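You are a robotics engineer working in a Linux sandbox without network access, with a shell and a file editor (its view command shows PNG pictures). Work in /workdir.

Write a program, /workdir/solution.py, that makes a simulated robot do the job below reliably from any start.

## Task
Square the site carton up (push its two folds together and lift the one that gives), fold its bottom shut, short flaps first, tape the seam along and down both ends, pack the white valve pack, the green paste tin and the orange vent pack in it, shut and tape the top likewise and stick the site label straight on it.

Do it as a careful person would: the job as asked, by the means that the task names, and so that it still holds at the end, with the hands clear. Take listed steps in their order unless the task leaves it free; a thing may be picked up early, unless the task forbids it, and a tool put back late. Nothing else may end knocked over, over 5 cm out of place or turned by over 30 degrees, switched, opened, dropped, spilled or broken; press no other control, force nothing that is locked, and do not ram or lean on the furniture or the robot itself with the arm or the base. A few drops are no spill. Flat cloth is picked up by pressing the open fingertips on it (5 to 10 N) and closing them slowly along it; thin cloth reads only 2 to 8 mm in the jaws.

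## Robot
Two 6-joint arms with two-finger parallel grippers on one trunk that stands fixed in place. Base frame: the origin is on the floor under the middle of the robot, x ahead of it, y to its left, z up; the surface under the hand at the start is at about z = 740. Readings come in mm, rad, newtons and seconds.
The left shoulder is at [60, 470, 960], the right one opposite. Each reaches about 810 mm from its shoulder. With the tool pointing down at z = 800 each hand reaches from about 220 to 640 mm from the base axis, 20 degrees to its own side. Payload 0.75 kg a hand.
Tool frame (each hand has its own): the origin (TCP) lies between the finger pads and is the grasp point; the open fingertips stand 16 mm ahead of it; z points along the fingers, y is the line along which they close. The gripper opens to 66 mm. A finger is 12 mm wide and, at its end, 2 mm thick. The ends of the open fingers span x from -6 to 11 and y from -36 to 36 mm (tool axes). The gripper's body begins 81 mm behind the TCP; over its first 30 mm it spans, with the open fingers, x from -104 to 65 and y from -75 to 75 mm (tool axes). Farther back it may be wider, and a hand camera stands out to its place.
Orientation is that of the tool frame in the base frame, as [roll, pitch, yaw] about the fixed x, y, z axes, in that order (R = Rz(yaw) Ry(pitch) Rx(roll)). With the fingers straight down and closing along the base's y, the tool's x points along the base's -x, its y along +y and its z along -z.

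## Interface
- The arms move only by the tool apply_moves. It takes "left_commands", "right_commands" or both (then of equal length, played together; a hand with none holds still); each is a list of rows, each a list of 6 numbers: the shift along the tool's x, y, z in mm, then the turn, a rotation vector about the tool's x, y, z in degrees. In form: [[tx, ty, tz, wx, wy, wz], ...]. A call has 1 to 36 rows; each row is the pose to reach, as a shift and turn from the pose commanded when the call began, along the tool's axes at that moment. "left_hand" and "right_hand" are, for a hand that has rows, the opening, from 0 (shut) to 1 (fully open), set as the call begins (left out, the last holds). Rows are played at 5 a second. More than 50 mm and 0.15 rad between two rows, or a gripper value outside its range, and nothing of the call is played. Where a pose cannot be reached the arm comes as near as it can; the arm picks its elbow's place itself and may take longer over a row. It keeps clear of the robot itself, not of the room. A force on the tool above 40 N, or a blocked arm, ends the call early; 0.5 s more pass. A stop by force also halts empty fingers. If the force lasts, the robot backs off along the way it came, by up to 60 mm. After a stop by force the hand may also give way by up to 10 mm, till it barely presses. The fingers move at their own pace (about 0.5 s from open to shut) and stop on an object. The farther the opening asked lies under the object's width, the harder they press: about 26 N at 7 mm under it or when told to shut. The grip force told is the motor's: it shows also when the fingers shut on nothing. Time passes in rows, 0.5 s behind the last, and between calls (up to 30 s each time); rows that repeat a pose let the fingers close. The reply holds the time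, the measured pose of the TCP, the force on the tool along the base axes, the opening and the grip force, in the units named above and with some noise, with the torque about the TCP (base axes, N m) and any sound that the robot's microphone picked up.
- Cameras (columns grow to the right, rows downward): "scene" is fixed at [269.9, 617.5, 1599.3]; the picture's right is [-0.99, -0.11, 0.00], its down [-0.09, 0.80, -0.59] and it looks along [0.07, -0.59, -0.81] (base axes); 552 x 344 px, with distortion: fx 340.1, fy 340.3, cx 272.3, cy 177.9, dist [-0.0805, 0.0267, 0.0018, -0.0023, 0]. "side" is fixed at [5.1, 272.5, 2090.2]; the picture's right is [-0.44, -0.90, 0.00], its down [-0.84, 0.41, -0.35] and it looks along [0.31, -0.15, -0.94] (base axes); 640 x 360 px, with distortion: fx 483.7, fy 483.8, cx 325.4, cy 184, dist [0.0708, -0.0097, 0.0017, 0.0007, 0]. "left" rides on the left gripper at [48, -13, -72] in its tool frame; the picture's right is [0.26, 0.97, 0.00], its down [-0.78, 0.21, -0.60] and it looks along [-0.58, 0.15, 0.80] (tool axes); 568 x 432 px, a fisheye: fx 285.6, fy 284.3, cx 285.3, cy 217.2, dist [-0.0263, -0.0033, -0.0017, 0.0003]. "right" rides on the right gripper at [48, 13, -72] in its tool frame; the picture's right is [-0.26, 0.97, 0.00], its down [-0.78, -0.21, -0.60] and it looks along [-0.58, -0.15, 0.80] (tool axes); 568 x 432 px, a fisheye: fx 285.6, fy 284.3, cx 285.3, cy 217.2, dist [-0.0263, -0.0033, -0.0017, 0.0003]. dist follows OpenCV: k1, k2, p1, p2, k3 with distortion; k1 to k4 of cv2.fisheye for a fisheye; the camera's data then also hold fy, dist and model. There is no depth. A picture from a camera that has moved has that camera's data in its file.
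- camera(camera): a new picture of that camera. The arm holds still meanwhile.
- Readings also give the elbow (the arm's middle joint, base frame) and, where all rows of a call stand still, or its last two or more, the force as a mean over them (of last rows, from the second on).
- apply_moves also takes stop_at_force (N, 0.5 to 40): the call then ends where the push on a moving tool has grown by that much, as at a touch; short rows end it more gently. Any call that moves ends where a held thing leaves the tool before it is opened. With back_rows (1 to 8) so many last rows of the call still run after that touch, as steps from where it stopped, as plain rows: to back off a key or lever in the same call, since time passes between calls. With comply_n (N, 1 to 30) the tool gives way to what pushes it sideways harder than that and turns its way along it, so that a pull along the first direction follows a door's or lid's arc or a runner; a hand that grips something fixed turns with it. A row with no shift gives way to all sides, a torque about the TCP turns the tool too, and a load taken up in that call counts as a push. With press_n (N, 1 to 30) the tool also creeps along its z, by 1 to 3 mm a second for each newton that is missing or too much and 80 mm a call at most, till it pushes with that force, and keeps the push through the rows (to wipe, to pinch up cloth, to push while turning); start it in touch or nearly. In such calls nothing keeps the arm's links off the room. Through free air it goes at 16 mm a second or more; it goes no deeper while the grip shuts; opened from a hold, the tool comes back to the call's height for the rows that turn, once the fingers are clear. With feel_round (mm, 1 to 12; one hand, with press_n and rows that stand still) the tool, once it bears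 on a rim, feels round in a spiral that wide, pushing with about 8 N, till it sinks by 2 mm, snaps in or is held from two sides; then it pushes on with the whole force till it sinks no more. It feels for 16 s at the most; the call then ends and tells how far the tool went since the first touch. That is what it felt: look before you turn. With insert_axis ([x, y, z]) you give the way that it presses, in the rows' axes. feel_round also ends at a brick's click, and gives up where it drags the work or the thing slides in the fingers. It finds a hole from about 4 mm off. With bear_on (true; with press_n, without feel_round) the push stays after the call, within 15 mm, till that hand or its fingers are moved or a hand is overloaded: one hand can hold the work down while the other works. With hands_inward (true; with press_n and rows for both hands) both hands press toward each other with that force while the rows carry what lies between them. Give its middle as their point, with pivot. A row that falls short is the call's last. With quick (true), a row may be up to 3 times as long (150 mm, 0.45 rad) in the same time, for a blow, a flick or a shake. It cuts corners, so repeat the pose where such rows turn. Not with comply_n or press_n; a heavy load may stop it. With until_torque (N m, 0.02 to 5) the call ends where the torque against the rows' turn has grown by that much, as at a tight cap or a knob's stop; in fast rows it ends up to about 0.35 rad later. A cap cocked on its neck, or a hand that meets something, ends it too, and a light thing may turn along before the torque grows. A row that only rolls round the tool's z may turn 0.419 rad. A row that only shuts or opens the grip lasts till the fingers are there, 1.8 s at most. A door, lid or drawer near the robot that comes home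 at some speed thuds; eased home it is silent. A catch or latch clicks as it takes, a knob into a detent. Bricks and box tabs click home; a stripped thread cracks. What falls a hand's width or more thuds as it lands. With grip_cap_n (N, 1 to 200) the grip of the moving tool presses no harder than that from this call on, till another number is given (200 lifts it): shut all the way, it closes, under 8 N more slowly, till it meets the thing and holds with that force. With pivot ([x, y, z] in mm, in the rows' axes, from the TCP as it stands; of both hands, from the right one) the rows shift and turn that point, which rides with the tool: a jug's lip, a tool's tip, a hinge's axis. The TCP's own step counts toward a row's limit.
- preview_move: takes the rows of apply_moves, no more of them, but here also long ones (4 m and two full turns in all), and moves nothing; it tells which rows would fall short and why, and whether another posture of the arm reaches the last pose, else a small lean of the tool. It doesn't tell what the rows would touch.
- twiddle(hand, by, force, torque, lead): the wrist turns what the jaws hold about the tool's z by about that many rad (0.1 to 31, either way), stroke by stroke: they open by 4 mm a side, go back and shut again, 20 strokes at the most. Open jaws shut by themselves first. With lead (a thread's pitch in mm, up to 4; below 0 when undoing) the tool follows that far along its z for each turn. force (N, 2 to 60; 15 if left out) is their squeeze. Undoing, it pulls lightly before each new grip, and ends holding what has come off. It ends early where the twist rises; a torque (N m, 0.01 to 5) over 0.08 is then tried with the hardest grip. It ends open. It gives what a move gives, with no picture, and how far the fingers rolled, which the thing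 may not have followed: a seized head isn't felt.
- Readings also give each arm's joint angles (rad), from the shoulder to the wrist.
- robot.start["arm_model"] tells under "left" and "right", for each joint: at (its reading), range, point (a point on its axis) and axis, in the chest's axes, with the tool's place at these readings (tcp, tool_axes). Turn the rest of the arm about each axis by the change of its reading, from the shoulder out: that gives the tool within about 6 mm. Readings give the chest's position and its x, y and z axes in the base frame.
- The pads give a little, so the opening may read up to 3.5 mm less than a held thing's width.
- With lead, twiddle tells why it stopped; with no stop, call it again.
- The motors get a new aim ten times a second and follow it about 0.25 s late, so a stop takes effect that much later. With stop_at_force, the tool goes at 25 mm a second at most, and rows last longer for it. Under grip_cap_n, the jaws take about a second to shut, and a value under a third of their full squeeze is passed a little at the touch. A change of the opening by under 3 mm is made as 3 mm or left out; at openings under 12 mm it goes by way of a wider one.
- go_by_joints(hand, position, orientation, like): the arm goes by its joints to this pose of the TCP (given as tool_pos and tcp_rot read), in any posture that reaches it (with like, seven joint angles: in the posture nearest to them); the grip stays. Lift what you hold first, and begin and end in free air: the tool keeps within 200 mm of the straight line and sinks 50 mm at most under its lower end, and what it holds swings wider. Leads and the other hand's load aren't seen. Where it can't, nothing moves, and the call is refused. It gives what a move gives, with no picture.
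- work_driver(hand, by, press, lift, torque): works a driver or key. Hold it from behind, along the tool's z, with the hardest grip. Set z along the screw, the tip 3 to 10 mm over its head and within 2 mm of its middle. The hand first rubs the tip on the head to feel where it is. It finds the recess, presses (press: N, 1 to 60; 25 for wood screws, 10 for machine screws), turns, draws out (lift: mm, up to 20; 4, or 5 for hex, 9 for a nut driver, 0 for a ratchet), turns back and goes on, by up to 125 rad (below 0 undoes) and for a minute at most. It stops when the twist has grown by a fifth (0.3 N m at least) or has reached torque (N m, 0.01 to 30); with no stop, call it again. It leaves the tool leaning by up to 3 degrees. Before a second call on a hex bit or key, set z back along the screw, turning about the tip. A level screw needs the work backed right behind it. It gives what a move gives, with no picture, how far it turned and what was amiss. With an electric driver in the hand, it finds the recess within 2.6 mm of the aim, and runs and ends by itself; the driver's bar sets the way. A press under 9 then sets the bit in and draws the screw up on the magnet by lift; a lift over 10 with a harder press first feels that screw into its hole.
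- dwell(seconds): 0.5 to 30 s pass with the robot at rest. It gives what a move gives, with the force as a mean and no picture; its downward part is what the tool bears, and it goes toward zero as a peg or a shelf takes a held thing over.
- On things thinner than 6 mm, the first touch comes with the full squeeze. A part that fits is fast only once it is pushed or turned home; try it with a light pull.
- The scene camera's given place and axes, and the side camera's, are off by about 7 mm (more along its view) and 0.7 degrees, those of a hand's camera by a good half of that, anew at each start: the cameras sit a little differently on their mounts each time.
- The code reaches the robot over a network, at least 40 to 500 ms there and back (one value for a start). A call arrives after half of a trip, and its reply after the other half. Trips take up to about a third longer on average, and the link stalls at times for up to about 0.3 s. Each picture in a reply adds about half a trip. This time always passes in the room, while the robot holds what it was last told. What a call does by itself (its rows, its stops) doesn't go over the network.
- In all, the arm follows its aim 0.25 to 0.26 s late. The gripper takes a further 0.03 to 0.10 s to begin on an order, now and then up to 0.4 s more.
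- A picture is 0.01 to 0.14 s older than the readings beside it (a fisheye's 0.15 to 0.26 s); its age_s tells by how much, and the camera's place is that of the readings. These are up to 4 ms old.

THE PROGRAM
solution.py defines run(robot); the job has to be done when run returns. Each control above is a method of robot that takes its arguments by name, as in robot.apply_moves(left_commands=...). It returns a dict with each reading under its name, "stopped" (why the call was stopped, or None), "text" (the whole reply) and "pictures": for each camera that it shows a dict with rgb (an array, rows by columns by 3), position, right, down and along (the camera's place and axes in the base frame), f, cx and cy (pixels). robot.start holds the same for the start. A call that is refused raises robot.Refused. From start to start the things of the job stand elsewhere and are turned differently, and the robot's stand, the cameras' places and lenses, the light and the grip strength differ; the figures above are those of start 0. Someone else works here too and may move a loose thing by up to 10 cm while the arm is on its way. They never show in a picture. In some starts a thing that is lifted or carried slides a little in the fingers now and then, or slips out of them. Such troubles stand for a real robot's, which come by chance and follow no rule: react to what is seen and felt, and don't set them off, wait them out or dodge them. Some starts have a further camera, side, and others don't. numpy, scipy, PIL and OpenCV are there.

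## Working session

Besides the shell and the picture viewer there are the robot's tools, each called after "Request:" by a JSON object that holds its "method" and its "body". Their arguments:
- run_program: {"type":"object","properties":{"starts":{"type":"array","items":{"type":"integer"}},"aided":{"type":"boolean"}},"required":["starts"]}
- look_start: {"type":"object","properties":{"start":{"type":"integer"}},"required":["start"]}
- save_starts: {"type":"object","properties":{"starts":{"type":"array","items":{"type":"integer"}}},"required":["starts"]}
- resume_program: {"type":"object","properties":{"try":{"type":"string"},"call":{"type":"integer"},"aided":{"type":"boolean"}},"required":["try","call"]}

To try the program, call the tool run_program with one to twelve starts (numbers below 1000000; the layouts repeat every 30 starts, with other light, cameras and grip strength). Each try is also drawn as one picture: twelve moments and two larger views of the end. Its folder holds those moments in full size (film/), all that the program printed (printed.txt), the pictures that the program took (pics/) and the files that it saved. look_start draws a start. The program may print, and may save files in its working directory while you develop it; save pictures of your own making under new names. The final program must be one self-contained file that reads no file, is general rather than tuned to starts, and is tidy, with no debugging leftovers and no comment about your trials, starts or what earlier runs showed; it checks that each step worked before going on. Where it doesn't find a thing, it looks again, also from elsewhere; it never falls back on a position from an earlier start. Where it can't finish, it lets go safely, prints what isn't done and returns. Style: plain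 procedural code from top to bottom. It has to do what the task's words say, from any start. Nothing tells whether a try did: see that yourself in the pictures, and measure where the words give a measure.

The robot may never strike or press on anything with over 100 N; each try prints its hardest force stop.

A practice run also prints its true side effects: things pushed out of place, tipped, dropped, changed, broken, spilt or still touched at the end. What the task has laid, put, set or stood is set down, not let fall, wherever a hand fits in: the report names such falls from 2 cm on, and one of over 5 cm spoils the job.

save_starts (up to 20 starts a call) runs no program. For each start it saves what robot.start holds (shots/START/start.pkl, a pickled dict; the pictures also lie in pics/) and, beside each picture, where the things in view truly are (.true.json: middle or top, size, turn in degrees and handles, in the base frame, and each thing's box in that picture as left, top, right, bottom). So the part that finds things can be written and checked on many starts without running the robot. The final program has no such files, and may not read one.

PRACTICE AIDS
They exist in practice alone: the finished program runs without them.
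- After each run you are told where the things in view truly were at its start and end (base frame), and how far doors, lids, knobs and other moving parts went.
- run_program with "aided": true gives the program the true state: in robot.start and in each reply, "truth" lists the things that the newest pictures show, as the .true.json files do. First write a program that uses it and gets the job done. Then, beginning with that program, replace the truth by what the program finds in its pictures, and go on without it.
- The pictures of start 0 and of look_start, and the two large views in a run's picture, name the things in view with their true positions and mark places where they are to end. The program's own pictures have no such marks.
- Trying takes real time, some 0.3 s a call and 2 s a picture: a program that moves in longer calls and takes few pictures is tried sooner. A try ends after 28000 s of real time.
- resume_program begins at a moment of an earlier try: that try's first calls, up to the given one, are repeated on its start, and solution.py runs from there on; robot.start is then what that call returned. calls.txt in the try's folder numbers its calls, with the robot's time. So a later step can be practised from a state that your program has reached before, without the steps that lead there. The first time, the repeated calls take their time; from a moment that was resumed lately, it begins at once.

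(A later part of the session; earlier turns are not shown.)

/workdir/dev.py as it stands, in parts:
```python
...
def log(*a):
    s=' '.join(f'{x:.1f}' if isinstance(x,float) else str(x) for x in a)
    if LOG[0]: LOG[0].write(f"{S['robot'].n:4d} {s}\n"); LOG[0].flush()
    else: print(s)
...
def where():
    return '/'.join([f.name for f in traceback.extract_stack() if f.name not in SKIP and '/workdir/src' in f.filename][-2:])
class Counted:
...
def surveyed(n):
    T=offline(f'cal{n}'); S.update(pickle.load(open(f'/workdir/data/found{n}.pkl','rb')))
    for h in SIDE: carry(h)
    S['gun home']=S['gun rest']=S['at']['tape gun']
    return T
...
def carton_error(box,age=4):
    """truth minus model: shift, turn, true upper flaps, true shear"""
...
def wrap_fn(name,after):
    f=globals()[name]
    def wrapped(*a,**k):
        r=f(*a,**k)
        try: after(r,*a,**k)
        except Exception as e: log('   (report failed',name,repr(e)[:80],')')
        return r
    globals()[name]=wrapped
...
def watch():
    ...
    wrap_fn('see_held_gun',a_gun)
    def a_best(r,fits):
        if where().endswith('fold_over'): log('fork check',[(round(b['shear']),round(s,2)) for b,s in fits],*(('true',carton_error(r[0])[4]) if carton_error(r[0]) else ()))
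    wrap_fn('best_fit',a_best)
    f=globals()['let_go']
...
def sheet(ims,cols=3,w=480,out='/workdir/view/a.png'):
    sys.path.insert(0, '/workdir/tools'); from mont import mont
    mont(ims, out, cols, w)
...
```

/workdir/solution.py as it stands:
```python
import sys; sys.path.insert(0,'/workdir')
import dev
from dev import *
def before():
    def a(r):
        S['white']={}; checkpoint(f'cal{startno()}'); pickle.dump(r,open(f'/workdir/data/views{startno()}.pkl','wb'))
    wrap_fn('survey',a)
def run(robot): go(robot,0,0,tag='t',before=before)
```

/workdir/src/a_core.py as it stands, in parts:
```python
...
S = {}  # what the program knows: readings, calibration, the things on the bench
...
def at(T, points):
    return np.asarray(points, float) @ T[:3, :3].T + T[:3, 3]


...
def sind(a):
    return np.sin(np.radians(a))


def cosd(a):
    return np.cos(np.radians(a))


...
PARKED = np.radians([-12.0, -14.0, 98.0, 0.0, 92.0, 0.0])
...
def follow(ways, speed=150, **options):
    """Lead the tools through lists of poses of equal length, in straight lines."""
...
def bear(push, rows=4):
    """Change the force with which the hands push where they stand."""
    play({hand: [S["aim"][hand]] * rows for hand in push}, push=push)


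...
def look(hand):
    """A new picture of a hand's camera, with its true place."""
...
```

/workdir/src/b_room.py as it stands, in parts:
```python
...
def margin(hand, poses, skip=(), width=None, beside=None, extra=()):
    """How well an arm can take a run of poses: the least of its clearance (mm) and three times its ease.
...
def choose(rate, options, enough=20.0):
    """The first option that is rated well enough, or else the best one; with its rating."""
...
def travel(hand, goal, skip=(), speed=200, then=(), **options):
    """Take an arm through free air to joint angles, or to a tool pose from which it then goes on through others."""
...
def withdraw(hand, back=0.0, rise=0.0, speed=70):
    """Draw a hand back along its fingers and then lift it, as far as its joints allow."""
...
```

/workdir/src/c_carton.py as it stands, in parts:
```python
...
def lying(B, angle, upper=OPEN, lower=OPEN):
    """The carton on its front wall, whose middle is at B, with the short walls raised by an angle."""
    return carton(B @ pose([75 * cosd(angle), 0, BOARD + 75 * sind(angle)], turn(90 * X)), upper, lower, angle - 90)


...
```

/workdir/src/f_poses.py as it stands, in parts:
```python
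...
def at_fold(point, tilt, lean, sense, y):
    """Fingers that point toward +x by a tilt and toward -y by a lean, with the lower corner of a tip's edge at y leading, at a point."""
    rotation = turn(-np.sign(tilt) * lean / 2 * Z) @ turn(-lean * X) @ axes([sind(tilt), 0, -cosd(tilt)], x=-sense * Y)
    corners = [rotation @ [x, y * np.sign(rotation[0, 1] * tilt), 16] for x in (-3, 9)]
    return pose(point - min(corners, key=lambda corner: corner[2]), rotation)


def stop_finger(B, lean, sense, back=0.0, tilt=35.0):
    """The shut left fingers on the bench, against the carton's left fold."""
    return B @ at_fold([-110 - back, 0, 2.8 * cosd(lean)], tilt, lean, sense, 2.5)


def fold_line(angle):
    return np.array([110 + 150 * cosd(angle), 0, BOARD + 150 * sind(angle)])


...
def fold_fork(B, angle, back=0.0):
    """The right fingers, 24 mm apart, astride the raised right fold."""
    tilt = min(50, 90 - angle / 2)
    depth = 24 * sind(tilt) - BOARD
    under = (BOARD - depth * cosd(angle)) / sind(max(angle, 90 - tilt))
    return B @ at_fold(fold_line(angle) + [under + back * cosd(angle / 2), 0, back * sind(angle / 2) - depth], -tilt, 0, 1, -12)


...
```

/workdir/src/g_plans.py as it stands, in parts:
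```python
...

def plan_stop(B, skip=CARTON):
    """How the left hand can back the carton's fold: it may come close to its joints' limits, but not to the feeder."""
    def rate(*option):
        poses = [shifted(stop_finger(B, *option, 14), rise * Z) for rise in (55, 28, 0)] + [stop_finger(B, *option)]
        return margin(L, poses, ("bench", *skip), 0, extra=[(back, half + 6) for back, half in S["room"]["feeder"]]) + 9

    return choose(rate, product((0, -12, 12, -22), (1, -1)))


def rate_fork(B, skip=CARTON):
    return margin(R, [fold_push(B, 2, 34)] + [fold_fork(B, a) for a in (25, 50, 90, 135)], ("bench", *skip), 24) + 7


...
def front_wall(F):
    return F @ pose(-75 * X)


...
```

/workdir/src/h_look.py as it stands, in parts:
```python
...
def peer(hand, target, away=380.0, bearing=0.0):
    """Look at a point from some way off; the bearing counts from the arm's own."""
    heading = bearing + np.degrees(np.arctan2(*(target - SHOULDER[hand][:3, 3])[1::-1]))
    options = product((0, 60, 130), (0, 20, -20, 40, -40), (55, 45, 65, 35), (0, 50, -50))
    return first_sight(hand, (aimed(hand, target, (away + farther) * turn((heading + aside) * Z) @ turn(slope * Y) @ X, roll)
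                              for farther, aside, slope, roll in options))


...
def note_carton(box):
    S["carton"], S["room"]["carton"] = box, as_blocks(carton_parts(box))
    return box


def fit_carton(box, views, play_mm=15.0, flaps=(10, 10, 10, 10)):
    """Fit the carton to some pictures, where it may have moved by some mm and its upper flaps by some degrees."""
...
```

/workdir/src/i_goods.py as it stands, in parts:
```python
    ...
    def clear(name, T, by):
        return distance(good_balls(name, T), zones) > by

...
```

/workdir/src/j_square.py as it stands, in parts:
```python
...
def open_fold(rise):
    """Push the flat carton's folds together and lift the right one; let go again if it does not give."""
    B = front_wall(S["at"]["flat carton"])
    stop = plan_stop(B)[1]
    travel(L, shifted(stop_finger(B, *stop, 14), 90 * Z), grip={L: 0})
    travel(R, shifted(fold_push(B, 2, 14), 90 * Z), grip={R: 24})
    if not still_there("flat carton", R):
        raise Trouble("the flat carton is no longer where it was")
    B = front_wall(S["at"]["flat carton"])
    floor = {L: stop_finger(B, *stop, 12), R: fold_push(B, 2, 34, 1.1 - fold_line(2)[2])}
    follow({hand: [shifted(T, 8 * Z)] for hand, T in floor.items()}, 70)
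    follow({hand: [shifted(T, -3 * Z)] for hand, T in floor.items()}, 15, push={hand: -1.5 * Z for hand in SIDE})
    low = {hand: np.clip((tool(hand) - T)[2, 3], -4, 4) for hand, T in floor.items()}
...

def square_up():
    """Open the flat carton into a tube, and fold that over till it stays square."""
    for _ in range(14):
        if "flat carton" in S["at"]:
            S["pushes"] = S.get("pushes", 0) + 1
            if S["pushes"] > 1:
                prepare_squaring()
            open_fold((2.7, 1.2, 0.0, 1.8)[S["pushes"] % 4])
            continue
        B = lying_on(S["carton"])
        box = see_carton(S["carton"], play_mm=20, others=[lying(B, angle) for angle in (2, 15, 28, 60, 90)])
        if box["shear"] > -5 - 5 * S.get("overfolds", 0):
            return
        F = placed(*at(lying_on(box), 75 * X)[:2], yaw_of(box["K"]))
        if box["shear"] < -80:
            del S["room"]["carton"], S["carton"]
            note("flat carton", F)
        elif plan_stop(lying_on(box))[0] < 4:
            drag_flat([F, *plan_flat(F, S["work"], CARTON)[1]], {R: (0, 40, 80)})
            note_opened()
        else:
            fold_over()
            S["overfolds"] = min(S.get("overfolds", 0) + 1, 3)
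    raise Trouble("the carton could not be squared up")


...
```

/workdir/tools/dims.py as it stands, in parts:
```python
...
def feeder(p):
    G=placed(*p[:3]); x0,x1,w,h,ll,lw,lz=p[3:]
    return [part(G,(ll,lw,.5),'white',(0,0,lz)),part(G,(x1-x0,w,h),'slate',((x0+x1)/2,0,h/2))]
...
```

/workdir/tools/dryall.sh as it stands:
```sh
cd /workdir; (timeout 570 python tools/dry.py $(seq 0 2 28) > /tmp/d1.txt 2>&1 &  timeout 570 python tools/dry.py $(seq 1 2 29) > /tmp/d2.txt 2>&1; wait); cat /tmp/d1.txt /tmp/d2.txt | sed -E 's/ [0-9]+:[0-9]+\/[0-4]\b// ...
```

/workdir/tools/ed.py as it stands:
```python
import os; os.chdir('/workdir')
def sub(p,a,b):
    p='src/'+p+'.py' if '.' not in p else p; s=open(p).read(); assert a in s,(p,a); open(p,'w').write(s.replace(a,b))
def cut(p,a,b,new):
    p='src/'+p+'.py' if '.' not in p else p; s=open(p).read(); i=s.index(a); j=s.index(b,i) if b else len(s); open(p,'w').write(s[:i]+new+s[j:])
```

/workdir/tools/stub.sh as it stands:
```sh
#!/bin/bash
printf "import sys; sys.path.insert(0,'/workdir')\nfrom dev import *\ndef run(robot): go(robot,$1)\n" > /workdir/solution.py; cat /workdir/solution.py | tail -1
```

```bash
cd /workdir && grep -n "plan_stop\|stop_finger" src/*.py | grep -v "^src/j_square" ; cat > /tmp/e.py <<'E'
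import sys; sys.path.insert(0,'/workdir/tools')
from ed import *
cut('f_poses','def stop_finger(','def fold_line','''def stop_finger(B, tilt, lean, sense, back=0.0, rise=0.0):
    """The shut left fingers on the bench, against the carton's left fold. The more they tilt, the more they back off as they rise."""
    return B @ at_fold([-110 - back - rise * sind(tilt - 35), 0, 2.8 * cosd(lean) + rise], tilt, lean, sense, 2.5)


''')
cut('g_plans','def plan_stop(','def rate_fork','''def plan_stop(B, skip=CARTON, tilts=(35,)):
    """How the left hand can back the carton's fold: it may come close to its joints' limits, but not to the feeder."""
    def rate(*option):
        poses = [stop_finger(B, *option, 14, rise) for rise in (55, 28, 0)] + [stop_finger(B, *option)]
        return margin(L, poses, ("bench", *skip), 0, extra=[(back, half + 6) for back, half in S["room"]["feeder"]]) + 9

    return choose(rate, product(tilts, (0, -12, 12, -22), (1, -1)), 20 if len(tilts) == 1 else 13)


''')
cut('j_square','''    stop = plan_stop(B)[1]
    beside =''','def square_up','''    stop = plan_stop(B, tilts=(47, 43, 39, 35))[1]
    travel(L, stop_finger(B, *stop, 14, 70), grip={L: 0})
    follow({L: [stop_finger(B, *stop, 14, 3), stop_finger(B, *stop, 1, 1.5)]}, 40)
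    travel(R, fold_fork(B, start, 45), grip={R: 24})
    follow({R: [fold_fork(B, start, 8)]}, 40)
    way = np.linspace(start, max(start, stop[0] + 55), 7)  # till the left wall comes up to the left gripper's body
    follow({R: [fold_fork(B, a, b) for a, b in zip(way, (4, 3, 2, 1, 0, 0, 0))]}, 40, push={R: -2 * B[:3, 0] - 2 * Z})
    newtons = 15 if start < 60 else 8  # downward, so that stiff creases do not shove the tube's floor away along the bench
    bear({R: -newtons * (Z + 0.15 * B[:3, 0])})
    note_carton(lying(B, way[-1]))
    follow({L: [stop_finger(B, *stop, back, rise) for back, rise in ((14, 8), (16, 55), (28, 110))]}, 70)
    follow({R: [fold_fork(B, a) for a in np.linspace(way[-1], 108, 4)[1:]]}, 25, push={R: -(newtons - 1) * Z})
    travel(L, PARKED, grip={L: 66})
    seen, share = fit_carton(note_carton(lying(B, 108)), peer(L, at(B, 75 * Z), 400) + [look(R)], 20)
    farthest = 138 if share > 0.5 and seen["shear"] > 4 else 108
    follow({R: [fold_fork(B, a) for a in np.linspace(108, farthest, 4)]}, 40, push={R: -4 * Z})
    follow({R: [fold_fork(B, a) for a in np.linspace(farthest, farthest - 42, 7)[1:]]}, 40, push={R: -2 * Z})
    withdraw(R, 30, 40, 50)
    note_carton(lying(B, farthest - 48))


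''')
sub('dev.py','''    def a_best(r,fits):
        if where().endswith('fold_over'): log('fork check',[(round(b['shear']),round(s,2)) for b,s in fits],*(('true',carton_error(r[0])[4]) if carton_error(r[0]) else ()))
    wrap_fn('best_fit',a_best)''','''    def a_best(r,*a,**k):
        if where().endswith('fold_over'): log('fork check',round(r[0]['shear']),'%.2f'%r[1],*(('true',carton_error(r[0])[4]) if carton_error(r[0]) else ()))
    wrap_fn('fit_carton',a_best)
    wrap_fn('plan_stop',lambda r,*a,**k:k and log('stop',r))''')
E
python3 /tmp/e.py; cat > /tmp/a.py <<'E'
import sys; sys.path.insert(0,'/workdir')
from dev import *
for n in range(30):
    S.clear(); surveyed(n); S.update(pickle.load(open(f'/tmp/dry{n}_2.pkl','rb'))); B=front_wall(S['at']['flat carton']); r,stop=plan_stop(B,tilts=(47,43,39,35))
    print(n,round(r),stop,end=' | ')
E
python3 /tmp/a.py; sed -n '/^def follow/,/^def set_grip/p' src/a_core.py
```

```text
src/f_poses.py:12:def stop_finger(B, lean, sense, back=0.0, tilt=35.0):
src/g_plans.py:14:def plan_stop(B, skip=CARTON):
src/g_plans.py:17:        poses = [shifted(stop_finger(B, *option, 14), rise * Z) for rise in (55, 28, 0)] + [stop_finger(B, *option)]
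src/g_plans.py:120:    return min(22, strength(L, stop_finger(B, 0, 1), B[:3, 0]), strength(R, fold_push(B, 11), B[:3, 0]))
src/g_plans.py:129:                  lambda: plan_stop(B, skip)[0], lambda: rate_fork(B, skip),
0 34 (47, 0, -1) | 1 30 (47, -22, -1) | 2 20 (47, -12, -1) | 3 23 (47, -22, 1) | 4 22 (47, -22, 1) | 5 27 (47, 0, -1) | 6 13 (47, -12, 1) | 7 27 (47, 0, -1) | 8 24 (47, -12, 1) | 9 25 (47, 0, 1) | 10 14 (47, -12, -1) | 11 14 (47, -22, 1) | 12 23 (47, -12, 1) | 13 38 (47, -12, 1) | 14 15 (47, 0, 1) | 15 49 (47, 0, 1) | 16 20 (43, 0, -1) | 17 14 (35, 0, 1) | 18 16 (39, -12, -1) | 19 15 (47, 0, 1) | 20 14 (47, -22, 1) | 21 18 (39, -22, 1) | 22 18 (47, 0, 1) | 23 26 (47, -12, 1) | 24 18 (47, 0, -1) | 25 18 (47, -12, -1) | 26 19 (43, -12, 1) | 27 22 (47, -12, 1) | 28 32 (47, 0, -1) | 29 30 (47, 0, -1) | def follow(ways, speed=150, **options):
    """Lead the tools through lists of poses of equal length, in straight lines."""
    paths = {}
    for hand, way in ways.items():
        way = [forward(hand, S["aim"][hand])] + list(way)
        parts = max(1, 12 // (len(way) - 1))
        paths[hand] = solved(hand, way[:1] + [between(a, b, (i + 1) / parts)
                                              for a, b in zip(way, way[1:]) for i in range(parts)])
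    play(paced(paths, speed), **options)


def swing(goals, speed=200, **options):
    """Go to joint angles on a straight line of the joints."""
    play(paced({hand: np.linspace(S["aim"][hand], q, 16) for hand, q in goals.items()}, speed), **options)


def settle(goals, within=1.5):
    """Take out what the soft joints have left over at poses in free air."""
    for _ in range(3):
        off = {hand: T for hand, T in goals.items() if np.linalg.norm(gap(tool(hand), T)[:3]) > within}
        if not off:
            return
        play({hand: solved(hand, [T]) for hand, T in off.items()})


def bear(push, rows=4):
    """Change the force with which the hands push where they stand."""
    play({hand: [S["aim"][hand]] * rows for hand in push}, push=push)


def set_grip(hand, width, rows=3, **options):
```

```bash
cd /workdir && cat > /tmp/e.py <<'E'
import sys; sys.path.insert(0,'/workdir/tools')
from ed import *
sub('g_plans','stop_finger(B, 0, 1)','stop_finger(B, 35, 0, 1)')
sub('j_square','''    note_carton(lying(B, way[-1]))
''','')
sub('j_square','(28, 110))','(45, 110))')
sub('j_square','''    travel(L, PARKED, grip={L: 66})
    seen, share = fit_carton(note_carton(lying(B, 108)), peer''','''    note_carton(lying(B, 108))
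    travel(L, PARKED, grip={L: 66})
    seen, share = fit_carton(S["carton"], peer''')
E
python3 /tmp/e.py; cat tools/mis.sh; export OMP_NUM_THREADS=1; LAST=2 bash tools/dryall.sh | grep -v "^[0-9]* pics"; tools/stub.sh "0,14,retry=True"
```

```text
#!/bin/bash
# mishaps, stops and checks of a try
for d in $(ls -d /workdir/runs/$1_start* | sort -V); do echo "--- ${d##*/} $(grep -c . $d/trace.txt) calls"; grep -v "^ *[0-9]* ==\|CHECKPOINT\| share \|True\|held gun\|spans\|Packed\|Label left\|heard: snap\|Tape: 227 mm along the seam, and down the ends 50 mm and 50 mm" $d/log.txt | sed 's/; the commanded pose is now th.* \([a-z_]*\/[a-z_]*\) \]/ \1]/; s/; the commanded pose is now the measured one//' | cut -c1-${W:-170} | head -${N:-30}; done
     fold_over/travel l:ease 2; square_up/fold_over l:ease 0
   FAILED 2 Trouble('the left arm cannot reach along its way') solved:315 < follow:325 < fold_over:119 < square_up:152 < <module>:35
     fold_over/travel l:ease 2
     square_up/open_fold r:tape gun 4
     square_up/open_fold r:tape gun 4
     fold_over/travel l:ease 1; square_up/fold_over l:ease 3
     square_up/open_fold r:tape gun 4
     move_good/travel l:feeder 2
   FAILED 2 Trouble('the left arm cannot reach along its way') solved:315 < make_way:150 < travel:157 < fold_over:111 < square_up:152 < <module>:35
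     square_up/open_fold r:tape gun 4
     shove_good/shove l:valve pack -17
def run(robot): go(robot,0,14,retry=True)
```

```bash
cd /workdir && cat > /tmp/e.py <<'E'
import sys; sys.path.insert(0,'/workdir/tools')
from ed import *
cut('f_poses','def stop_finger(','def fold_line','''def stop_finger(B, tilt, lean, sense, back=0.0, rise=0.0):
    """The shut left fingers on the bench, against the carton's left fold."""
    return B @ at_fold([-110 - back, 0, 2.8 * cosd(lean) + rise], tilt, lean, sense, 2.5)


''')
cut('g_plans','def plan_stop(','def rate_fork','''UNDER_WALL = ((50, 100), (38, 78), (26, 55), (20, 28), (14, 3), (1, 1.5))  # (back, rise) past a wall that leans over


def plan_stop(B, skip=CARTON, tilts=(35,), way=((14, 55), (14, 28), (14, 0), (0, 0))):
    """How the left hand can back the carton's fold: it may come close to its joints' limits, but not to the feeder."""
    def rate(*option):
        poses = [stop_finger(B, *option, *step) for step in way]
        return margin(L, poses, ("bench", *skip), 0, extra=[(back, half + 6) for back, half in S["room"]["feeder"]]) + 9

    return choose(rate, product(tilts, (0, -12, 12, -22), (1, -1)))


''')
cut('j_square','''    stop = plan_stop(B, tilts''','''    travel(R, fold_fork(B, start, 45)''','''    stop = plan_stop(B, tilts=(47, 43, 39, 35), way=UNDER_WALL)[1]
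    backing = [stop_finger(B, *stop, *step) for step in UNDER_WALL]
    travel(L, backing[0], then=backing, grip={L: 0})
    follow({L: backing[1:]}, 50)
''')
sub('j_square','''[stop_finger(B, *stop, back, rise) for back, rise in ((14, 8), (16, 55), (45, 110))]''','backing[-2::-1]')
E
python3 /tmp/e.py; sed -i 's/tilts=(47,43,39,35))/tilts=(47,43,39,35),way=UNDER_WALL)/' /tmp/a.py; python3 /tmp/a.py; sed -n '/^def route/,$p' src/b_room.py
```

```text
0 34 (47, 0, -1) | 1 27 (47, -22, -1) | 2 33 (47, 12, 1) | 3 24 (47, -22, 1) | 4 24 (47, -22, 1) | 5 22 (47, 0, -1) | 6 56 (47, 12, 1) | 7 29 (47, -12, -1) | 8 25 (47, -12, 1) | 9 27 (47, 0, 1) | 10 27 (47, -22, 1) | 11 19 (35, -12, -1) | 12 46 (47, 12, 1) | 13 40 (47, -12, 1) | 14 29 (47, 0, -1) | 15 49 (47, 0, 1) | 16 22 (43, 0, -1) | 17 23 (35, -22, 1) | 18 18 (35, -22, 1) | 19 37 (39, 12, -1) | 20 21 (35, -22, 1) | 21 19 (35, -22, 1) | 22 61 (47, 0, -1) | 23 26 (47, -12, 1) | 24 32 (47, -12, 1) | 25 26 (39, -12, 1) | 26 21 (43, -12, 1) | 27 34 (47, 12, 1) | 28 21 (39, 0, -1) | 29 28 (47, -22, -1) | def route(hand, goal, skip=(), keep=25.0):
    """Corners of a way in joint angles that keeps clear of the room and the other arm."""
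    start, blocks, partner = S["aim"][hand], room(skip), arm_balls(other(hand), S["aim"][other(hand)])

    def free(q):
        balls = arm_balls(hand, q)
        return min(distance(balls, blocks), apart(balls, partner) - 10)

    ends = [(q, free(q) - 2) for q in (start, goal)]

    def passable(a, b):
        count = int(np.abs(b - a) @ LEVERS / 25) + 2
        way = np.linspace(a, b, count)
        for q in way[np.argsort(np.arange(count) * 0.618 % 1)]:
            if free(q) < min(keep, *(there + 40 * np.abs(q - end).max() for end, there in ends)):
                return False
        return True

    if passable(start, goal):
        return [start, goal]
    chance = np.random.default_rng(0)
    middles = start + np.outer(chance.uniform(0.2, 0.8, 500), goal - start)
    for middle, detour in zip(middles, np.linspace(30, 330, 500)):
        q = middle + detour * unit(chance.normal(0, 1, 6)) / LEVERS
        if ease(q) > 2 and free(q) > keep and passable(start, q) and passable(q, goal):
            return [start, q, goal]
    trees = [[[start]], [[goal]]]
    for k in range(900):
        mine, theirs = trees[k % 2], trees[1 - k % 2]
        way = mine[chance.integers(len(mine))]
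        lift = np.array([0, -0.5, -0.2, 0, 0, 0]) * chance.random()
        q = way[-1] + (theirs[0][0] - way[-1]) * chance.random() * 0.5 + lift + chance.normal(0, 0.08 + k / 2500, 6)
        if ease(q) < 2 or not passable(way[-1], q):
            continue
        mine.append(way + [q])
        for rest in sorted(theirs, key=lambda w: np.abs(w[-1] - q).sum())[:2]:
            if passable(q, rest[-1]):
                corners = mine[-1] + rest[::-1] if k % 2 == 0 else rest + mine[-1][::-1]
                short = [0]
                while short[-1] < len(corners) - 1:
                    i = short[-1]
                    short.append(next(j for j in range(len(corners) - 1, i, -1)
                                      if j == i + 1 or passable(corners[i], corners[j])))
                return [corners[i] for i in short]
    raise Trouble(f"no clear way was found for the {hand} arm")


def make_way(hand, poses):
    """Park the other arm, if it is idle and would be in the way at some poses."""
    idle = other(hand)
    if opening(idle) > 60 and not S["push"][idle].any():
        beside = arm_balls(idle, S["aim"][idle])
        if min(apart(arm_balls(hand, q), beside) for q in solved(hand, poses)) < 45:
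            travel(idle, PARKED)


def travel(hand, goal, skip=(), speed=200, then=(), **options):
    """Take an arm through free air to joint angles, or to a tool pose from which it then goes on through others."""
    if goal.shape == (4, 4):
        make_way(hand, [goal, *then])
        goal = solved(hand, [goal])[0]
    for q in route(hand, goal, skip)[1:]:
        swing({hand: q}, speed, **options)


def backed(T, by):
    return T @ pose([0, 0, -by])


def withdraw(hand, back=0.0, rise=0.0, speed=70):
    """Draw a hand back along its fingers and then lift it, as far as its joints allow."""
    T = tool(hand)
    way = [backed(T, d) for d in np.arange(5, back + 1, 5)] + [shifted(backed(T, back), d * Z) for d in np.arange(5, rise + 1, 5)]
    way = [W for W in way if leeway(inverse(hand, W)) > 1]
    if way:
        follow({hand: way}, speed)


def furnish(edge):
    """The fixed things: the bench from its front edge on, and the robot's own stand."""
    S["room"]["bench"] = [block(pose([edge + 400, 0, BENCH - 100]), [800, 2400, 200])]
    S["room"]["stand"] = [block(pose([-10, 0, 735]), [400, 1300, 200])]
```

```bash
cd /workdir && export OMP_NUM_THREADS=1; FIRST=2 LAST=2 bash tools/dryall.sh | grep -v "^[0-9]* pics"
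```

```text
     square_up/open_fold r:tape gun 4
     square_up/open_fold r:tape gun 4
     square_up/open_fold r:tape gun 4
     square_up/open_fold r:tape gun 4
```

Request:
{"method": "run_program", "body": {"starts": [21,47,1011,1022,1005,1019], "aided": true}}

```text
start 21: the program ran to its end; ended at 1982 s after 950 calls; force stops 0; side effects: none; picture: runs/092_start21/film.png
truly, at the start (base frame, mm): white valve pack middle [362.0, 57.0, 759.0], turned -162.0 degrees; site carton inside top [525.0, -214.0, 818.0], turned -90.0 degrees; green paste tin middle [528.0, 188.0, 758.0], turned 128.0 degrees; orange vent pack middle [380.0, -46.0, 756.0], turned -35.0 degrees; site label middle [482.0, 15.0, 815.0], turned -89.0 degrees; label feeder middle [508.0, 16.0, 777.0], turned -89.0 degrees; site carton left bottom flap middle [485.0, -179.0, 748.0], turned to 0.0 degrees (shut 90.0, open 0.0); site carton front bottom flap middle [481.0, -214.0, 742.0], turned to 0.0 degrees (shut 90.0, open 0.0); site carton back bottom flap middle [482.0, -364.0, 751.0], turned to 0.0 degrees (shut 90.0, open 0.0); site carton left wall middle [570.0, -179.0, 748.0], turned to 2.0 degrees (shut 90.0, open 0.0); site carton back wall middle [571.0, -364.0, 751.0], turned to 178.0 degrees (shut 90.0, open 0.0); site carton left top flap middle [655.0, -178.0, 748.0], turned to 0.0 degrees (shut 90.0, open 0.0); site carton front top flap middle [659.0, -213.0, 742.0], turned to 0.0 degrees (shut 90.0, open 0.0); site carton back top flap middle [660.0, -363.0, 751.0], turned to 0.0 degrees (shut 90.0, open 0.0)
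truly, at the end (base frame, mm): site carton middle [483.0, -122.0, 792.0], turned -35.0 degrees; white valve pack middle [395.0, -138.0, 766.0], turned -122.0 degrees; site carton inside top [439.0, -184.0, 748.0], turned -35.0 degrees; green paste tin middle [514.0, -194.0, 765.0], turned 157.0 degrees; site label middle [455.0, -156.0, 845.0], turned -126.0 degrees; blue tape gun middle [539.0, -640.0, 769.0], turned 21.0 degrees; site carton back top flap middle [416.0, -216.0, 843.0], turned to 90.1 degrees (shut 90.0, open 0.0); site carton back wall middle [394.0, -247.0, 792.0], turned to 89.9 degrees (shut 90.0, open 0.0); site carton right top flap middle [499.0, -227.0, 839.0], turned to 90.0 degrees (shut 90.0, open 0.0)
truly, parts that move: site carton left bottom flap turns from 90 (shut) to 0 (open) degrees: 0 at the start, 0 to 136.8 on the way, 89.7 at the end; site carton front bottom flap turns from 90 (shut) to 0 (open) degrees: 0 at the start, -6.3 to 90.3 on the way, 90 at the end; site carton back bottom flap turns from 90 (shut) to 0 (open) degrees: 0 at the start, -0.2 to 90.3 on the way, 90 at the end; site carton left wall turns from 90 (shut) to 0 (open) degrees: 2 at the start, 2 to 135 on the way, 90.1 at the end; site carton back wall turns from 90 (shut) to 0 (open) degrees: 178 at the start, 45 to 178 on the way, 89.9 at the end; site carton left top flap turns from 90 (shut) to 0 (open) degrees: 0 at the start, 0 to 128.5 on the way, 90 at the end; site carton front top flap turns from 90 (shut) to 0 (open) degrees: 0 at the start, -1.4 to 90.3 on the way, 90.3 at the end; site carton back top flap turns from 90 (shut) to 0 (open) degrees: 0 at the start, -2.1 to 90.3 on the way, 90.1 at the end

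start 47: the program ran to its end; ended at 1713 s after 889 calls; force stops 0; side effects: none; picture: runs/092_start47/film.png
truly, at the start (base frame, mm): site carton middle [465.0, -125.0, 742.0], turned -90.0 degrees; white valve pack middle [378.0, 62.0, 759.0], turned 140.0 degrees; site carton inside top [420.0, -125.0, 818.0], turned -90.0 degrees; green paste tin middle [420.0, 254.0, 758.0], turned -157.0 degrees; orange vent pack middle [485.0, 51.0, 756.0], turned 91.0 degrees; site label middle [580.0, 100.0, 815.0], turned -90.0 degrees; site carton back bottom flap middle [376.0, -275.0, 751.0], turned to 0.0 degrees (shut 90.0, open 0.0); site carton front bottom flap middle [376.0, -125.0, 742.0], turned to 0.0 degrees (shut 90.0, open 0.0); site carton left bottom flap middle [380.0, -90.0, 748.0], turned to 0.0 degrees (shut 90.0, open 0.0); site carton back wall middle [465.0, -275.0, 751.0], turned to 178.0 degrees (shut 90.0, open 0.0); site carton left wall middle [465.0, -90.0, 748.0], turned to 2.0 degrees (shut 90.0, open 0.0); site carton back top flap middle [554.0, -275.0, 751.0], turned to 0.0 degrees (shut 90.0, open 0.0); site carton front top flap middle [554.0, -125.0, 742.0], turned to 0.0 degrees (shut 90.0, open 0.0); site carton left top flap middle [550.0, -90.0, 748.0], turned to 0.0 degrees (shut 90.0, open 0.0); blue tape gun middle [469.0, -531.0, 769.0], turned 10.0 degrees; label feeder middle [606.0, 100.0, 777.0], turned -90.0 degrees
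truly, at the end (base frame, mm): site carton middle [476.0, -101.0, 792.0], turned -43.0 degrees; white valve pack middle [391.0, -96.0, 766.0], turned 47.0 degrees; site carton inside top [423.0, -157.0, 748.0], turned -43.0 degrees; green paste tin middle [502.0, -181.0, 765.0], turned -171.0 degrees; orange vent pack middle [441.0, -138.0, 759.0], turned 47.0 degrees; site label middle [444.0, -130.0, 845.0], turned -133.0 degrees; blue tape gun middle [470.0, -532.0, 769.0], turned 9.0 degrees; site carton back top flap middle [396.0, -184.0, 843.0], turned to 90.1 degrees (shut 90.0, open 0.0); site carton right top flap middle [477.0, -207.0, 839.0], turned to 90.0 degrees (shut 90.0, open 0.0); site carton back wall middle [370.0, -212.0, 792.0], turned to 89.6 degrees (shut 90.0, open 0.0)
truly, parts that move: site carton back bottom flap turns from 90 (shut) to 0 (open) degrees: 0 at the start, -0.2 to 90.3 on the way, 90 at the end; site carton front bottom flap turns from 90 (shut) to 0 (open) degrees: 0 at the start, -5.7 to 90.3 on the way, 90 at the end; site carton left bottom flap turns from 90 (shut) to 0 (open) degrees: 0 at the start, -0.7 to 136.5 on the way, 89.7 at the end; site carton back wall turns from 90 (shut) to 0 (open) degrees: 178 at the start, 45 to 178 on the way, 89.6 at the end; site carton left wall turns from 90 (shut) to 0 (open) degrees: 2 at the start, 2 to 135 on the way, 90.4 at the end; site carton back top flap turns from 90 (shut) to 0 (open) degrees: 0 at the start, -1.2 to 90.3 on the way, 90.1 at the end; site carton front top flap turns from 90 (shut) to 0 (open) degrees: 0 at the start, -0.2 to 90.3 on the way, 90.3 at the end; site carton left top flap turns from 90 (shut) to 0 (open) degrees: 0 at the start, 0 to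 127.1 on the way, 90 at the end

start 1011: the program ran to its end; ended at 1855 s after 932 calls; force stops 0; side effects: none; picture: runs/092_start1011/film.png
truly, at the start (base frame, mm): white valve pack middle [362.0, 57.0, 759.0], turned -162.0 degrees; site carton inside top [526.0, -214.0, 818.0], turned -90.0 degrees; green paste tin middle [527.0, 189.0, 758.0], turned 128.0 degrees; orange vent pack middle [380.0, -46.0, 756.0], turned -35.0 degrees; site label middle [482.0, 15.0, 815.0], turned -89.0 degrees; site carton left bottom flap middle [485.0, -179.0, 748.0], turned to 0.0 degrees (shut 90.0, open 0.0); label feeder middle [508.0, 16.0, 777.0], turned -89.0 degrees; site carton front bottom flap middle [481.0, -214.0, 742.0], turned to 0.0 degrees (shut 90.0, open 0.0); site carton back bottom flap middle [482.0, -364.0, 751.0], turned to 0.0 degrees (shut 90.0, open 0.0); site carton left wall middle [570.0, -178.0, 748.0], turned to 2.0 degrees (shut 90.0, open 0.0); site carton right bottom flap middle [486.0, -399.0, 744.0], turned to -0.0 degrees (shut 90.0, open 0.0); site carton back wall middle [571.0, -363.0, 751.0], turned to 178.0 degrees (shut 90.0, open 0.0)
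truly, at the end (base frame, mm): site carton middle [481.0, -122.0, 792.0], turned -36.0 degrees; white valve pack middle [392.0, -134.0, 766.0], turned -127.0 degrees; site carton inside top [436.0, -184.0, 748.0], turned -36.0 degrees; green paste tin middle [507.0, -196.0, 765.0], turned 60.0 degrees; orange vent pack middle [449.0, -164.0, 759.0], turned 54.0 degrees; site label middle [454.0, -154.0, 845.0], turned -126.0 degrees; blue tape gun middle [544.0, -642.0, 769.0], turned 21.0 degrees; site carton back top flap middle [411.0, -214.0, 843.0], turned to 90.1 degrees (shut 90.0, open 0.0); site carton back wall middle [389.0, -245.0, 792.0], turned to 89.3 degrees (shut 90.0, open 0.0); site carton right top flap middle [495.0, -227.0, 839.0], turned to 89.9 degrees (shut 90.0, open 0.0)
truly, parts that move: site carton left bottom flap turns from 90 (shut) to 0 (open) degrees: 0 at the start, 0 to 137.7 on the way, 89.7 at the end; site carton front bottom flap turns from 90 (shut) to 0 (open) degrees: 0 at the start, -5.9 to 90.3 on the way, 90 at the end; site carton back bottom flap turns from 90 (shut) to 0 (open) degrees: 0 at the start, -0.2 to 90.3 on the way, 90 at the end; site carton left wall turns from 90 (shut) to 0 (open) degrees: 2 at the start, 2 to 135 on the way, 90.7 at the end; site carton right bottom flap turns from 90 (shut) to 0 (open) degrees: -0 at the start, -0 to 138.7 on the way, 89.7 at the end; site carton back wall turns from 90 (shut) to 0 (open) degrees: 178 at the start, 45 to 178 on the way, 89.3 at the end; site carton right wall turns from 90 (shut) to 0 (open) degrees: 2 at the start, 2 to 135 on the way, 90.7 at the end; site carton left top flap turns from 90 (shut) to 0 (open) degrees: 0 at the start, 0 to 125.6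 on the way, 89.9 at the end

start 1022: the program ran to its end; ended at 1668 s after 832 calls; force stops 0; side effects: none; picture: runs/092_start1022/film.png
truly, at the start (base frame, mm): site carton middle [440.0, -182.0, 742.0], turned -64.0 degrees; white valve pack middle [422.0, 49.0, 759.0], turned -157.0 degrees; site carton inside top [400.0, -202.0, 818.0], turned -64.0 degrees; green paste tin middle [297.0, 72.0, 758.0], turned 47.0 degrees; orange vent pack middle [311.0, 218.0, 756.0], turned 43.0 degrees; site label middle [556.0, 100.0, 815.0], turned -59.0 degrees; site carton left bottom flap middle [348.0, -188.0, 748.0], turned to 0.0 degrees (shut 90.0, open 0.0); site carton left wall middle [425.0, -150.0, 748.0], turned to 2.0 degrees (shut 90.0, open 0.0); site carton front bottom flap middle [361.0, -221.0, 742.0], turned to 0.0 degrees (shut 90.0, open 0.0); site carton left top flap middle [501.0, -113.0, 748.0], turned to 0.0 degrees (shut 90.0, open 0.0); site carton front top flap middle [520.0, -142.0, 742.0], turned to 0.0 degrees (shut 90.0, open 0.0); site carton back bottom flap middle [427.0, -356.0, 751.0], turned to 0.0 degrees (shut 90.0, open 0.0); site carton back wall middle [507.0, -316.0, 751.0], turned to 178.0 degrees (shut 90.0, open 0.0); site carton back top flap middle [586.0, -277.0, 751.0], turned to 0.0 degrees (shut 90.0, open 0.0); label feeder middle [578.0, 113.0, 777.0], turned -59.0 degrees
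truly, at the end (base frame, mm): site carton middle [470.0, -106.0, 792.0], turned -41.0 degrees; white valve pack middle [378.0, -110.0, 766.0], turned -128.0 degrees; site carton inside top [419.0, -163.0, 748.0], turned -41.0 degrees; green paste tin middle [491.0, -181.0, 765.0], turned 94.0 degrees; orange vent pack middle [437.0, -141.0, 759.0], turned 48.0 degrees; site label middle [442.0, -138.0, 845.0], turned -131.0 degrees; blue tape gun middle [468.0, -557.0, 769.0], turned 28.0 degrees; site carton back top flap middle [392.0, -191.0, 843.0], turned to 90.1 degrees (shut 90.0, open 0.0); site carton right top flap middle [474.0, -211.0, 839.0], turned to 90.0 degrees (shut 90.0, open 0.0); site carton back wall middle [367.0, -220.0, 792.0], turned to 89.2 degrees (shut 90.0, open 0.0); site carton right wall middle [502.0, -237.0, 792.0], turned to 90.8 degrees (shut 90.0, open 0.0)
truly, parts that move: site carton left bottom flap turns from 90 (shut) to 0 (open) degrees: 0 at the start, 0 to 137.8 on the way, 89.7 at the end; site carton left wall turns from 90 (shut) to 0 (open) degrees: 2 at the start, 2 to 135 on the way, 90.8 at the end; site carton front bottom flap turns from 90 (shut) to 0 (open) degrees: 0 at the start, -6.2 to 90.3 on the way, 90 at the end; site carton left top flap turns from 90 (shut) to 0 (open) degrees: 0 at the start, -0.2 to 128.4 on the way, 90 at the end; site carton front top flap turns from 90 (shut) to 0 (open) degrees: 0 at the start, -1 to 90.3 on the way, 90.3 at the end; site carton back bottom flap turns from 90 (shut) to 0 (open) degrees: 0 at the start, -0.3 to 90.3 on the way, 90 at the end; site carton back wall turns from 90 (shut) to 0 (open) degrees: 178 at the start, 45 to 178 on the way, 89.2 at the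 end; site carton back top flap turns from 90 (shut) to 0 (open) degrees: 0 at the start, -1.7 to 90.3 on the way, 90.1 at the end

start 1005: the program ran to its end; ended at 2385 s after 1040 calls; force stops 2, the hardest at 40 N; side effects: none; picture: runs/092_start1005/film.png
truly, at the start (base frame, mm): site carton middle [480.0, -35.0, 742.0], turned -77.0 degrees; white valve pack middle [320.0, 238.0, 759.0], turned -82.0 degrees; site carton inside top [436.0, -46.0, 818.0], turned -77.0 degrees; green paste tin middle [463.0, 207.0, 758.0], turned -78.0 degrees; orange vent pack middle [469.0, 373.0, 756.0], turned -125.0 degrees; site label middle [567.0, 234.0, 815.0], turned -106.0 degrees; site carton left bottom flap middle [389.0, -21.0, 748.0], turned to 0.0 degrees (shut 90.0, open 0.0); site carton front bottom flap middle [393.0, -56.0, 742.0], turned to 0.0 degrees (shut 90.0, open 0.0); label feeder middle [592.0, 227.0, 777.0], turned -106.0 degrees; site carton left wall middle [472.0, -1.0, 748.0], turned to 2.0 degrees (shut 90.0, open 0.0); site carton back bottom flap middle [428.0, -202.0, 751.0], turned to 0.0 degrees (shut 90.0, open 0.0); site carton left top flap middle [554.0, 19.0, 748.0], turned to 0.0 degrees (shut 90.0, open 0.0); site carton back wall middle [514.0, -181.0, 751.0], turned to 178.0 degrees (shut 90.0, open 0.0); site carton front top flap middle [566.0, -15.0, 742.0], turned to 0.0 degrees (shut 90.0, open 0.0); site carton back top flap middle [601.0, -161.0, 751.0], turned to 0.0 degrees (shut 90.0, open 0.0)
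truly, at the end (base frame, mm): site carton middle [463.0, -104.0, 792.0], turned -43.0 degrees; white valve pack middle [388.0, -114.0, 766.0], turned -133.0 degrees; site carton inside top [411.0, -160.0, 748.0], turned -43.0 degrees; green paste tin middle [495.0, -187.0, 765.0], turned -101.0 degrees; orange vent pack middle [438.0, -149.0, 759.0], turned -133.0 degrees; site label middle [435.0, -130.0, 845.0], turned -132.0 degrees; blue tape gun middle [461.0, -473.0, 769.0], turned -10.0 degrees; site carton back top flap middle [384.0, -188.0, 843.0], turned to 90.1 degrees (shut 90.0, open 0.0); site carton right top flap middle [465.0, -210.0, 839.0], turned to 90.0 degrees (shut 90.0, open 0.0); site carton back wall middle [359.0, -216.0, 792.0], turned to 89.7 degrees (shut 90.0, open 0.0)
truly, parts that move: site carton left bottom flap turns from 90 (shut) to 0 (open) degrees: 0 at the start, 0 to 139.8 on the way, 89.7 at the end; site carton front bottom flap turns from 90 (shut) to 0 (open) degrees: 0 at the start, -5.8 to 90.3 on the way, 90 at the end; site carton left wall turns from 90 (shut) to 0 (open) degrees: 2 at the start, 2 to 131.1 on the way, 90.3 at the end; site carton back bottom flap turns from 90 (shut) to 0 (open) degrees: 0 at the start, 0 to 90.3 on the way, 90 at the end; site carton left top flap turns from 90 (shut) to 0 (open) degrees: 0 at the start, 0 to 127.7 on the way, 90 at the end; site carton back wall turns from 90 (shut) to 0 (open) degrees: 178 at the start, 48.9 to 178 on the way, 89.7 at the end; site carton front top flap turns from 90 (shut) to 0 (open) degrees: 0 at the start, -0.8 to 90.3 on the way, 90.3 at the end; site carton back top flap turns from 90 (shut) to 0 (open) degrees: 0 at the start, -3.2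 to 90.3 on the way, 90.1 at the end

start 1019: the program ran to its end; ended at 1914 s after 919 calls; force stops 0; side effects: none; picture: runs/092_start1019/film.png
truly, at the start (base frame, mm): site carton middle [327.0, -116.0, 742.0], turned -74.0 degrees; white valve pack middle [396.0, 170.0, 759.0], turned -94.0 degrees; site carton inside top [284.0, -128.0, 818.0], turned -74.0 degrees; green paste tin middle [536.0, 275.0, 758.0], turned 162.0 degrees; orange vent pack middle [300.0, 186.0, 756.0], turned 26.0 degrees; site label middle [482.0, 143.0, 815.0], turned -84.0 degrees; label feeder middle [508.0, 145.0, 777.0], turned -84.0 degrees; site carton left wall middle [318.0, -83.0, 748.0], turned to 2.0 degrees (shut 90.0, open 0.0); site carton left bottom flap middle [236.0, -105.0, 748.0], turned to 0.0 degrees (shut 90.0, open 0.0); site carton left top flap middle [400.0, -60.0, 748.0], turned to 0.0 degrees (shut 90.0, open 0.0); site carton front bottom flap middle [242.0, -140.0, 742.0], turned to 0.0 degrees (shut 90.0, open 0.0); site carton front top flap middle [413.0, -93.0, 742.0], turned to 0.0 degrees (shut 90.0, open 0.0); site carton back wall middle [368.0, -261.0, 751.0], turned to 178.0 degrees (shut 90.0, open 0.0); site carton back bottom flap middle [282.0, -285.0, 751.0], turned to 0.0 degrees (shut 90.0, open 0.0); site carton back top flap middle [453.0, -237.0, 751.0], turned to 0.0 degrees (shut 90.0, open 0.0); blue tape gun middle [431.0, -430.0, 769.0], turned 11.0 degrees
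truly, at the end (base frame, mm): site carton middle [461.0, -96.0, 792.0], turned -41.0 degrees; white valve pack middle [371.0, -100.0, 766.0], turned -126.0 degrees; green paste tin middle [483.0, -171.0, 765.0], turned -163.0 degrees; orange vent pack middle [427.0, -132.0, 759.0], turned 50.0 degrees; site label middle [428.0, -127.0, 845.0], turned -131.0 degrees; blue tape gun middle [431.0, -430.0, 769.0], turned 10.0 degrees; site carton back top flap middle [384.0, -182.0, 843.0], turned to 90.1 degrees (shut 90.0, open 0.0); site carton right top flap middle [466.0, -201.0, 839.0], turned to 90.0 degrees (shut 90.0, open 0.0); site carton back wall middle [359.0, -210.0, 792.0], turned to 89.3 degrees (shut 90.0, open 0.0)
truly, parts that move: site carton left wall turns from 90 (shut) to 0 (open) degrees: 2 at the start, 2 to 135 on the way, 90.7 at the end; site carton left bottom flap turns from 90 (shut) to 0 (open) degrees: 0 at the start, 0 to 135.4 on the way, 89.7 at the end; site carton left top flap turns from 90 (shut) to 0 (open) degrees: 0 at the start, -0.1 to 128.2 on the way, 90 at the end; site carton front bottom flap turns from 90 (shut) to 0 (open) degrees: 0 at the start, -5.8 to 90.3 on the way, 90 at the end; site carton front top flap turns from 90 (shut) to 0 (open) degrees: 0 at the start, -0.9 to 90.3 on the way, 90.3 at the end; site carton back wall turns from 90 (shut) to 0 (open) degrees: 178 at the start, 45 to 178 on the way, 89.3 at the end; site carton back bottom flap turns from 90 (shut) to 0 (open) degrees: 0 at the start, 0 to 90.3 on the way, 90 at the end; site carton back top flap turns from 90 (shut) to 0 (open) degrees: 0 at the start, -1.6 to 90.3 on the way, 90.1 at the end
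```

```bash
cd /workdir; bash tools/mis.sh 092 | grep -v "the held thing left the tool.*fold_over"
```

```text
--- 092_start21 950 calls
 188 stop (np.float64(19.780471099140527), (35, -22, 1))
 204 fork check 19 0.22 true -55.3
 256   [stopped: stopped in row 5 (right hand): the held thing left the tool square_up/open_fold]
 265 stop (np.float64(18.86913352441536), (35, -22, 1))
 281 fork check 14 0.94 true 14.9
 686   [ ["right hand out of reach, approached as far as the arm can: row 1 (row 1: the arm can't take that pose from this posture; short by 0.0 mm and 0.052 rad"] place_
 930 Label: -0.8 degrees askew
 950 END t=1982
--- 092_start47 889 calls
 161 stop (np.float64(20.66978673869819), (35, -12, -1))
 176 fork check 20 0.83 true 19.2
 866 Label: -0.0 degrees askew
 889 END t=1713
--- 092_start1005 1040 calls
 158 stop (np.float64(36.10814561393999), (47, 0, 1))
 174 fork check 19 0.68 true 18.9
 184 stop (np.float64(25.24357469090181), (47, 0, 1))
 200 fork check 11 0.84 true 11.7
 294   [stopped: stopped in row 5 (left hand): the force on the tool passed its limit at 40 N (the readings first_sight/travel ]
 294 Mishap: stopped in row 5 (left hand): the force on the tool passed its limit at 40 N (the readings are from after the stop)
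 294    AT travel:160 < first_sight:17 < peer:25 < see_carton:121 < fold_front_flap:83 < shut_end:127 < attempt:79
 509   [stopped: stopped in row 10 (right hand): the force on the tool passed its limit at 40 N (the readin attempt/pack ]
 509 Mishap: stopped in row 10 (right hand): the force on the tool passed its limit at 40 N (the readings are from after the stop)
 509    AT pack:43 < attempt:79
 558   [stopped: stopped in row 5 (right hand): the held thing left the tool pack/take_good]
 558 Mishap: stopped in row 5 (right hand): the held thing left the tool
 558    AT take_good:54 < pack:34 < attempt:79
1013 Label: 0.5 degrees askew
1040 END t=2385
--- 092_start1011 932 calls
 112   [stopped: stopped in row 11 (right hand): the held thing left the tool make_room/take_gun]
 112 Mishap: stopped in row 11 (right hand): the held thing left the tool
 112    AT take_gun:304 < make_room:158 < prepare_squaring:48 < attempt:79
 215 stop (np.float64(20.18462089602757), (39, -22, 1))
 230 fork check 15 0.60 true 14.4
 239 stop (np.float64(18.404475292031883), (35, -22, 1))
 254 fork check 5 0.69 true 4.6
 665   [ ["right hand out of reach, approached as far as the arm can: row 1 (row 1: the arm can't take that pose from this posture; short by 0.0 mm and 0.052 rad"] place_
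 911 Label: 0.3 degrees askew
 932 END t=1855
--- 092_start1019 919 calls
 147 stop (np.float64(26.11077335585082), (47, -22, -1))
 162 fork check 23 0.85 true 23.1
 411   [stopped: stopped in row 5 (left hand): the held thing left the tool move_good/take_good]
 411 Mishap: stopped in row 5 (left hand): the held thing left the tool
 411    AT take_good:54 < move_good:97 < pack:32 < attempt:79
 773   [stopped: stopped in row 17 (right hand): the held thing left the tool lay_gun/travel]
 773   [ ['heard: thud'] lay_gun/travel ]
 773 Mishap: stopped in row 17 (right hand): the held thing left the tool
 773    AT travel:160 < lay_gun:344 < tape_shut:234 < attempt:79
 897 Label: -0.3 degrees askew
 919 END t=1914
--- 092_start1022 832 calls
 140 stop (np.float64(23.487311808276896), (47, -12, -1))
 155 fork check 23 0.70 true 22.7
 810 Label: 0.1 degrees askew
 832 END t=1668
```

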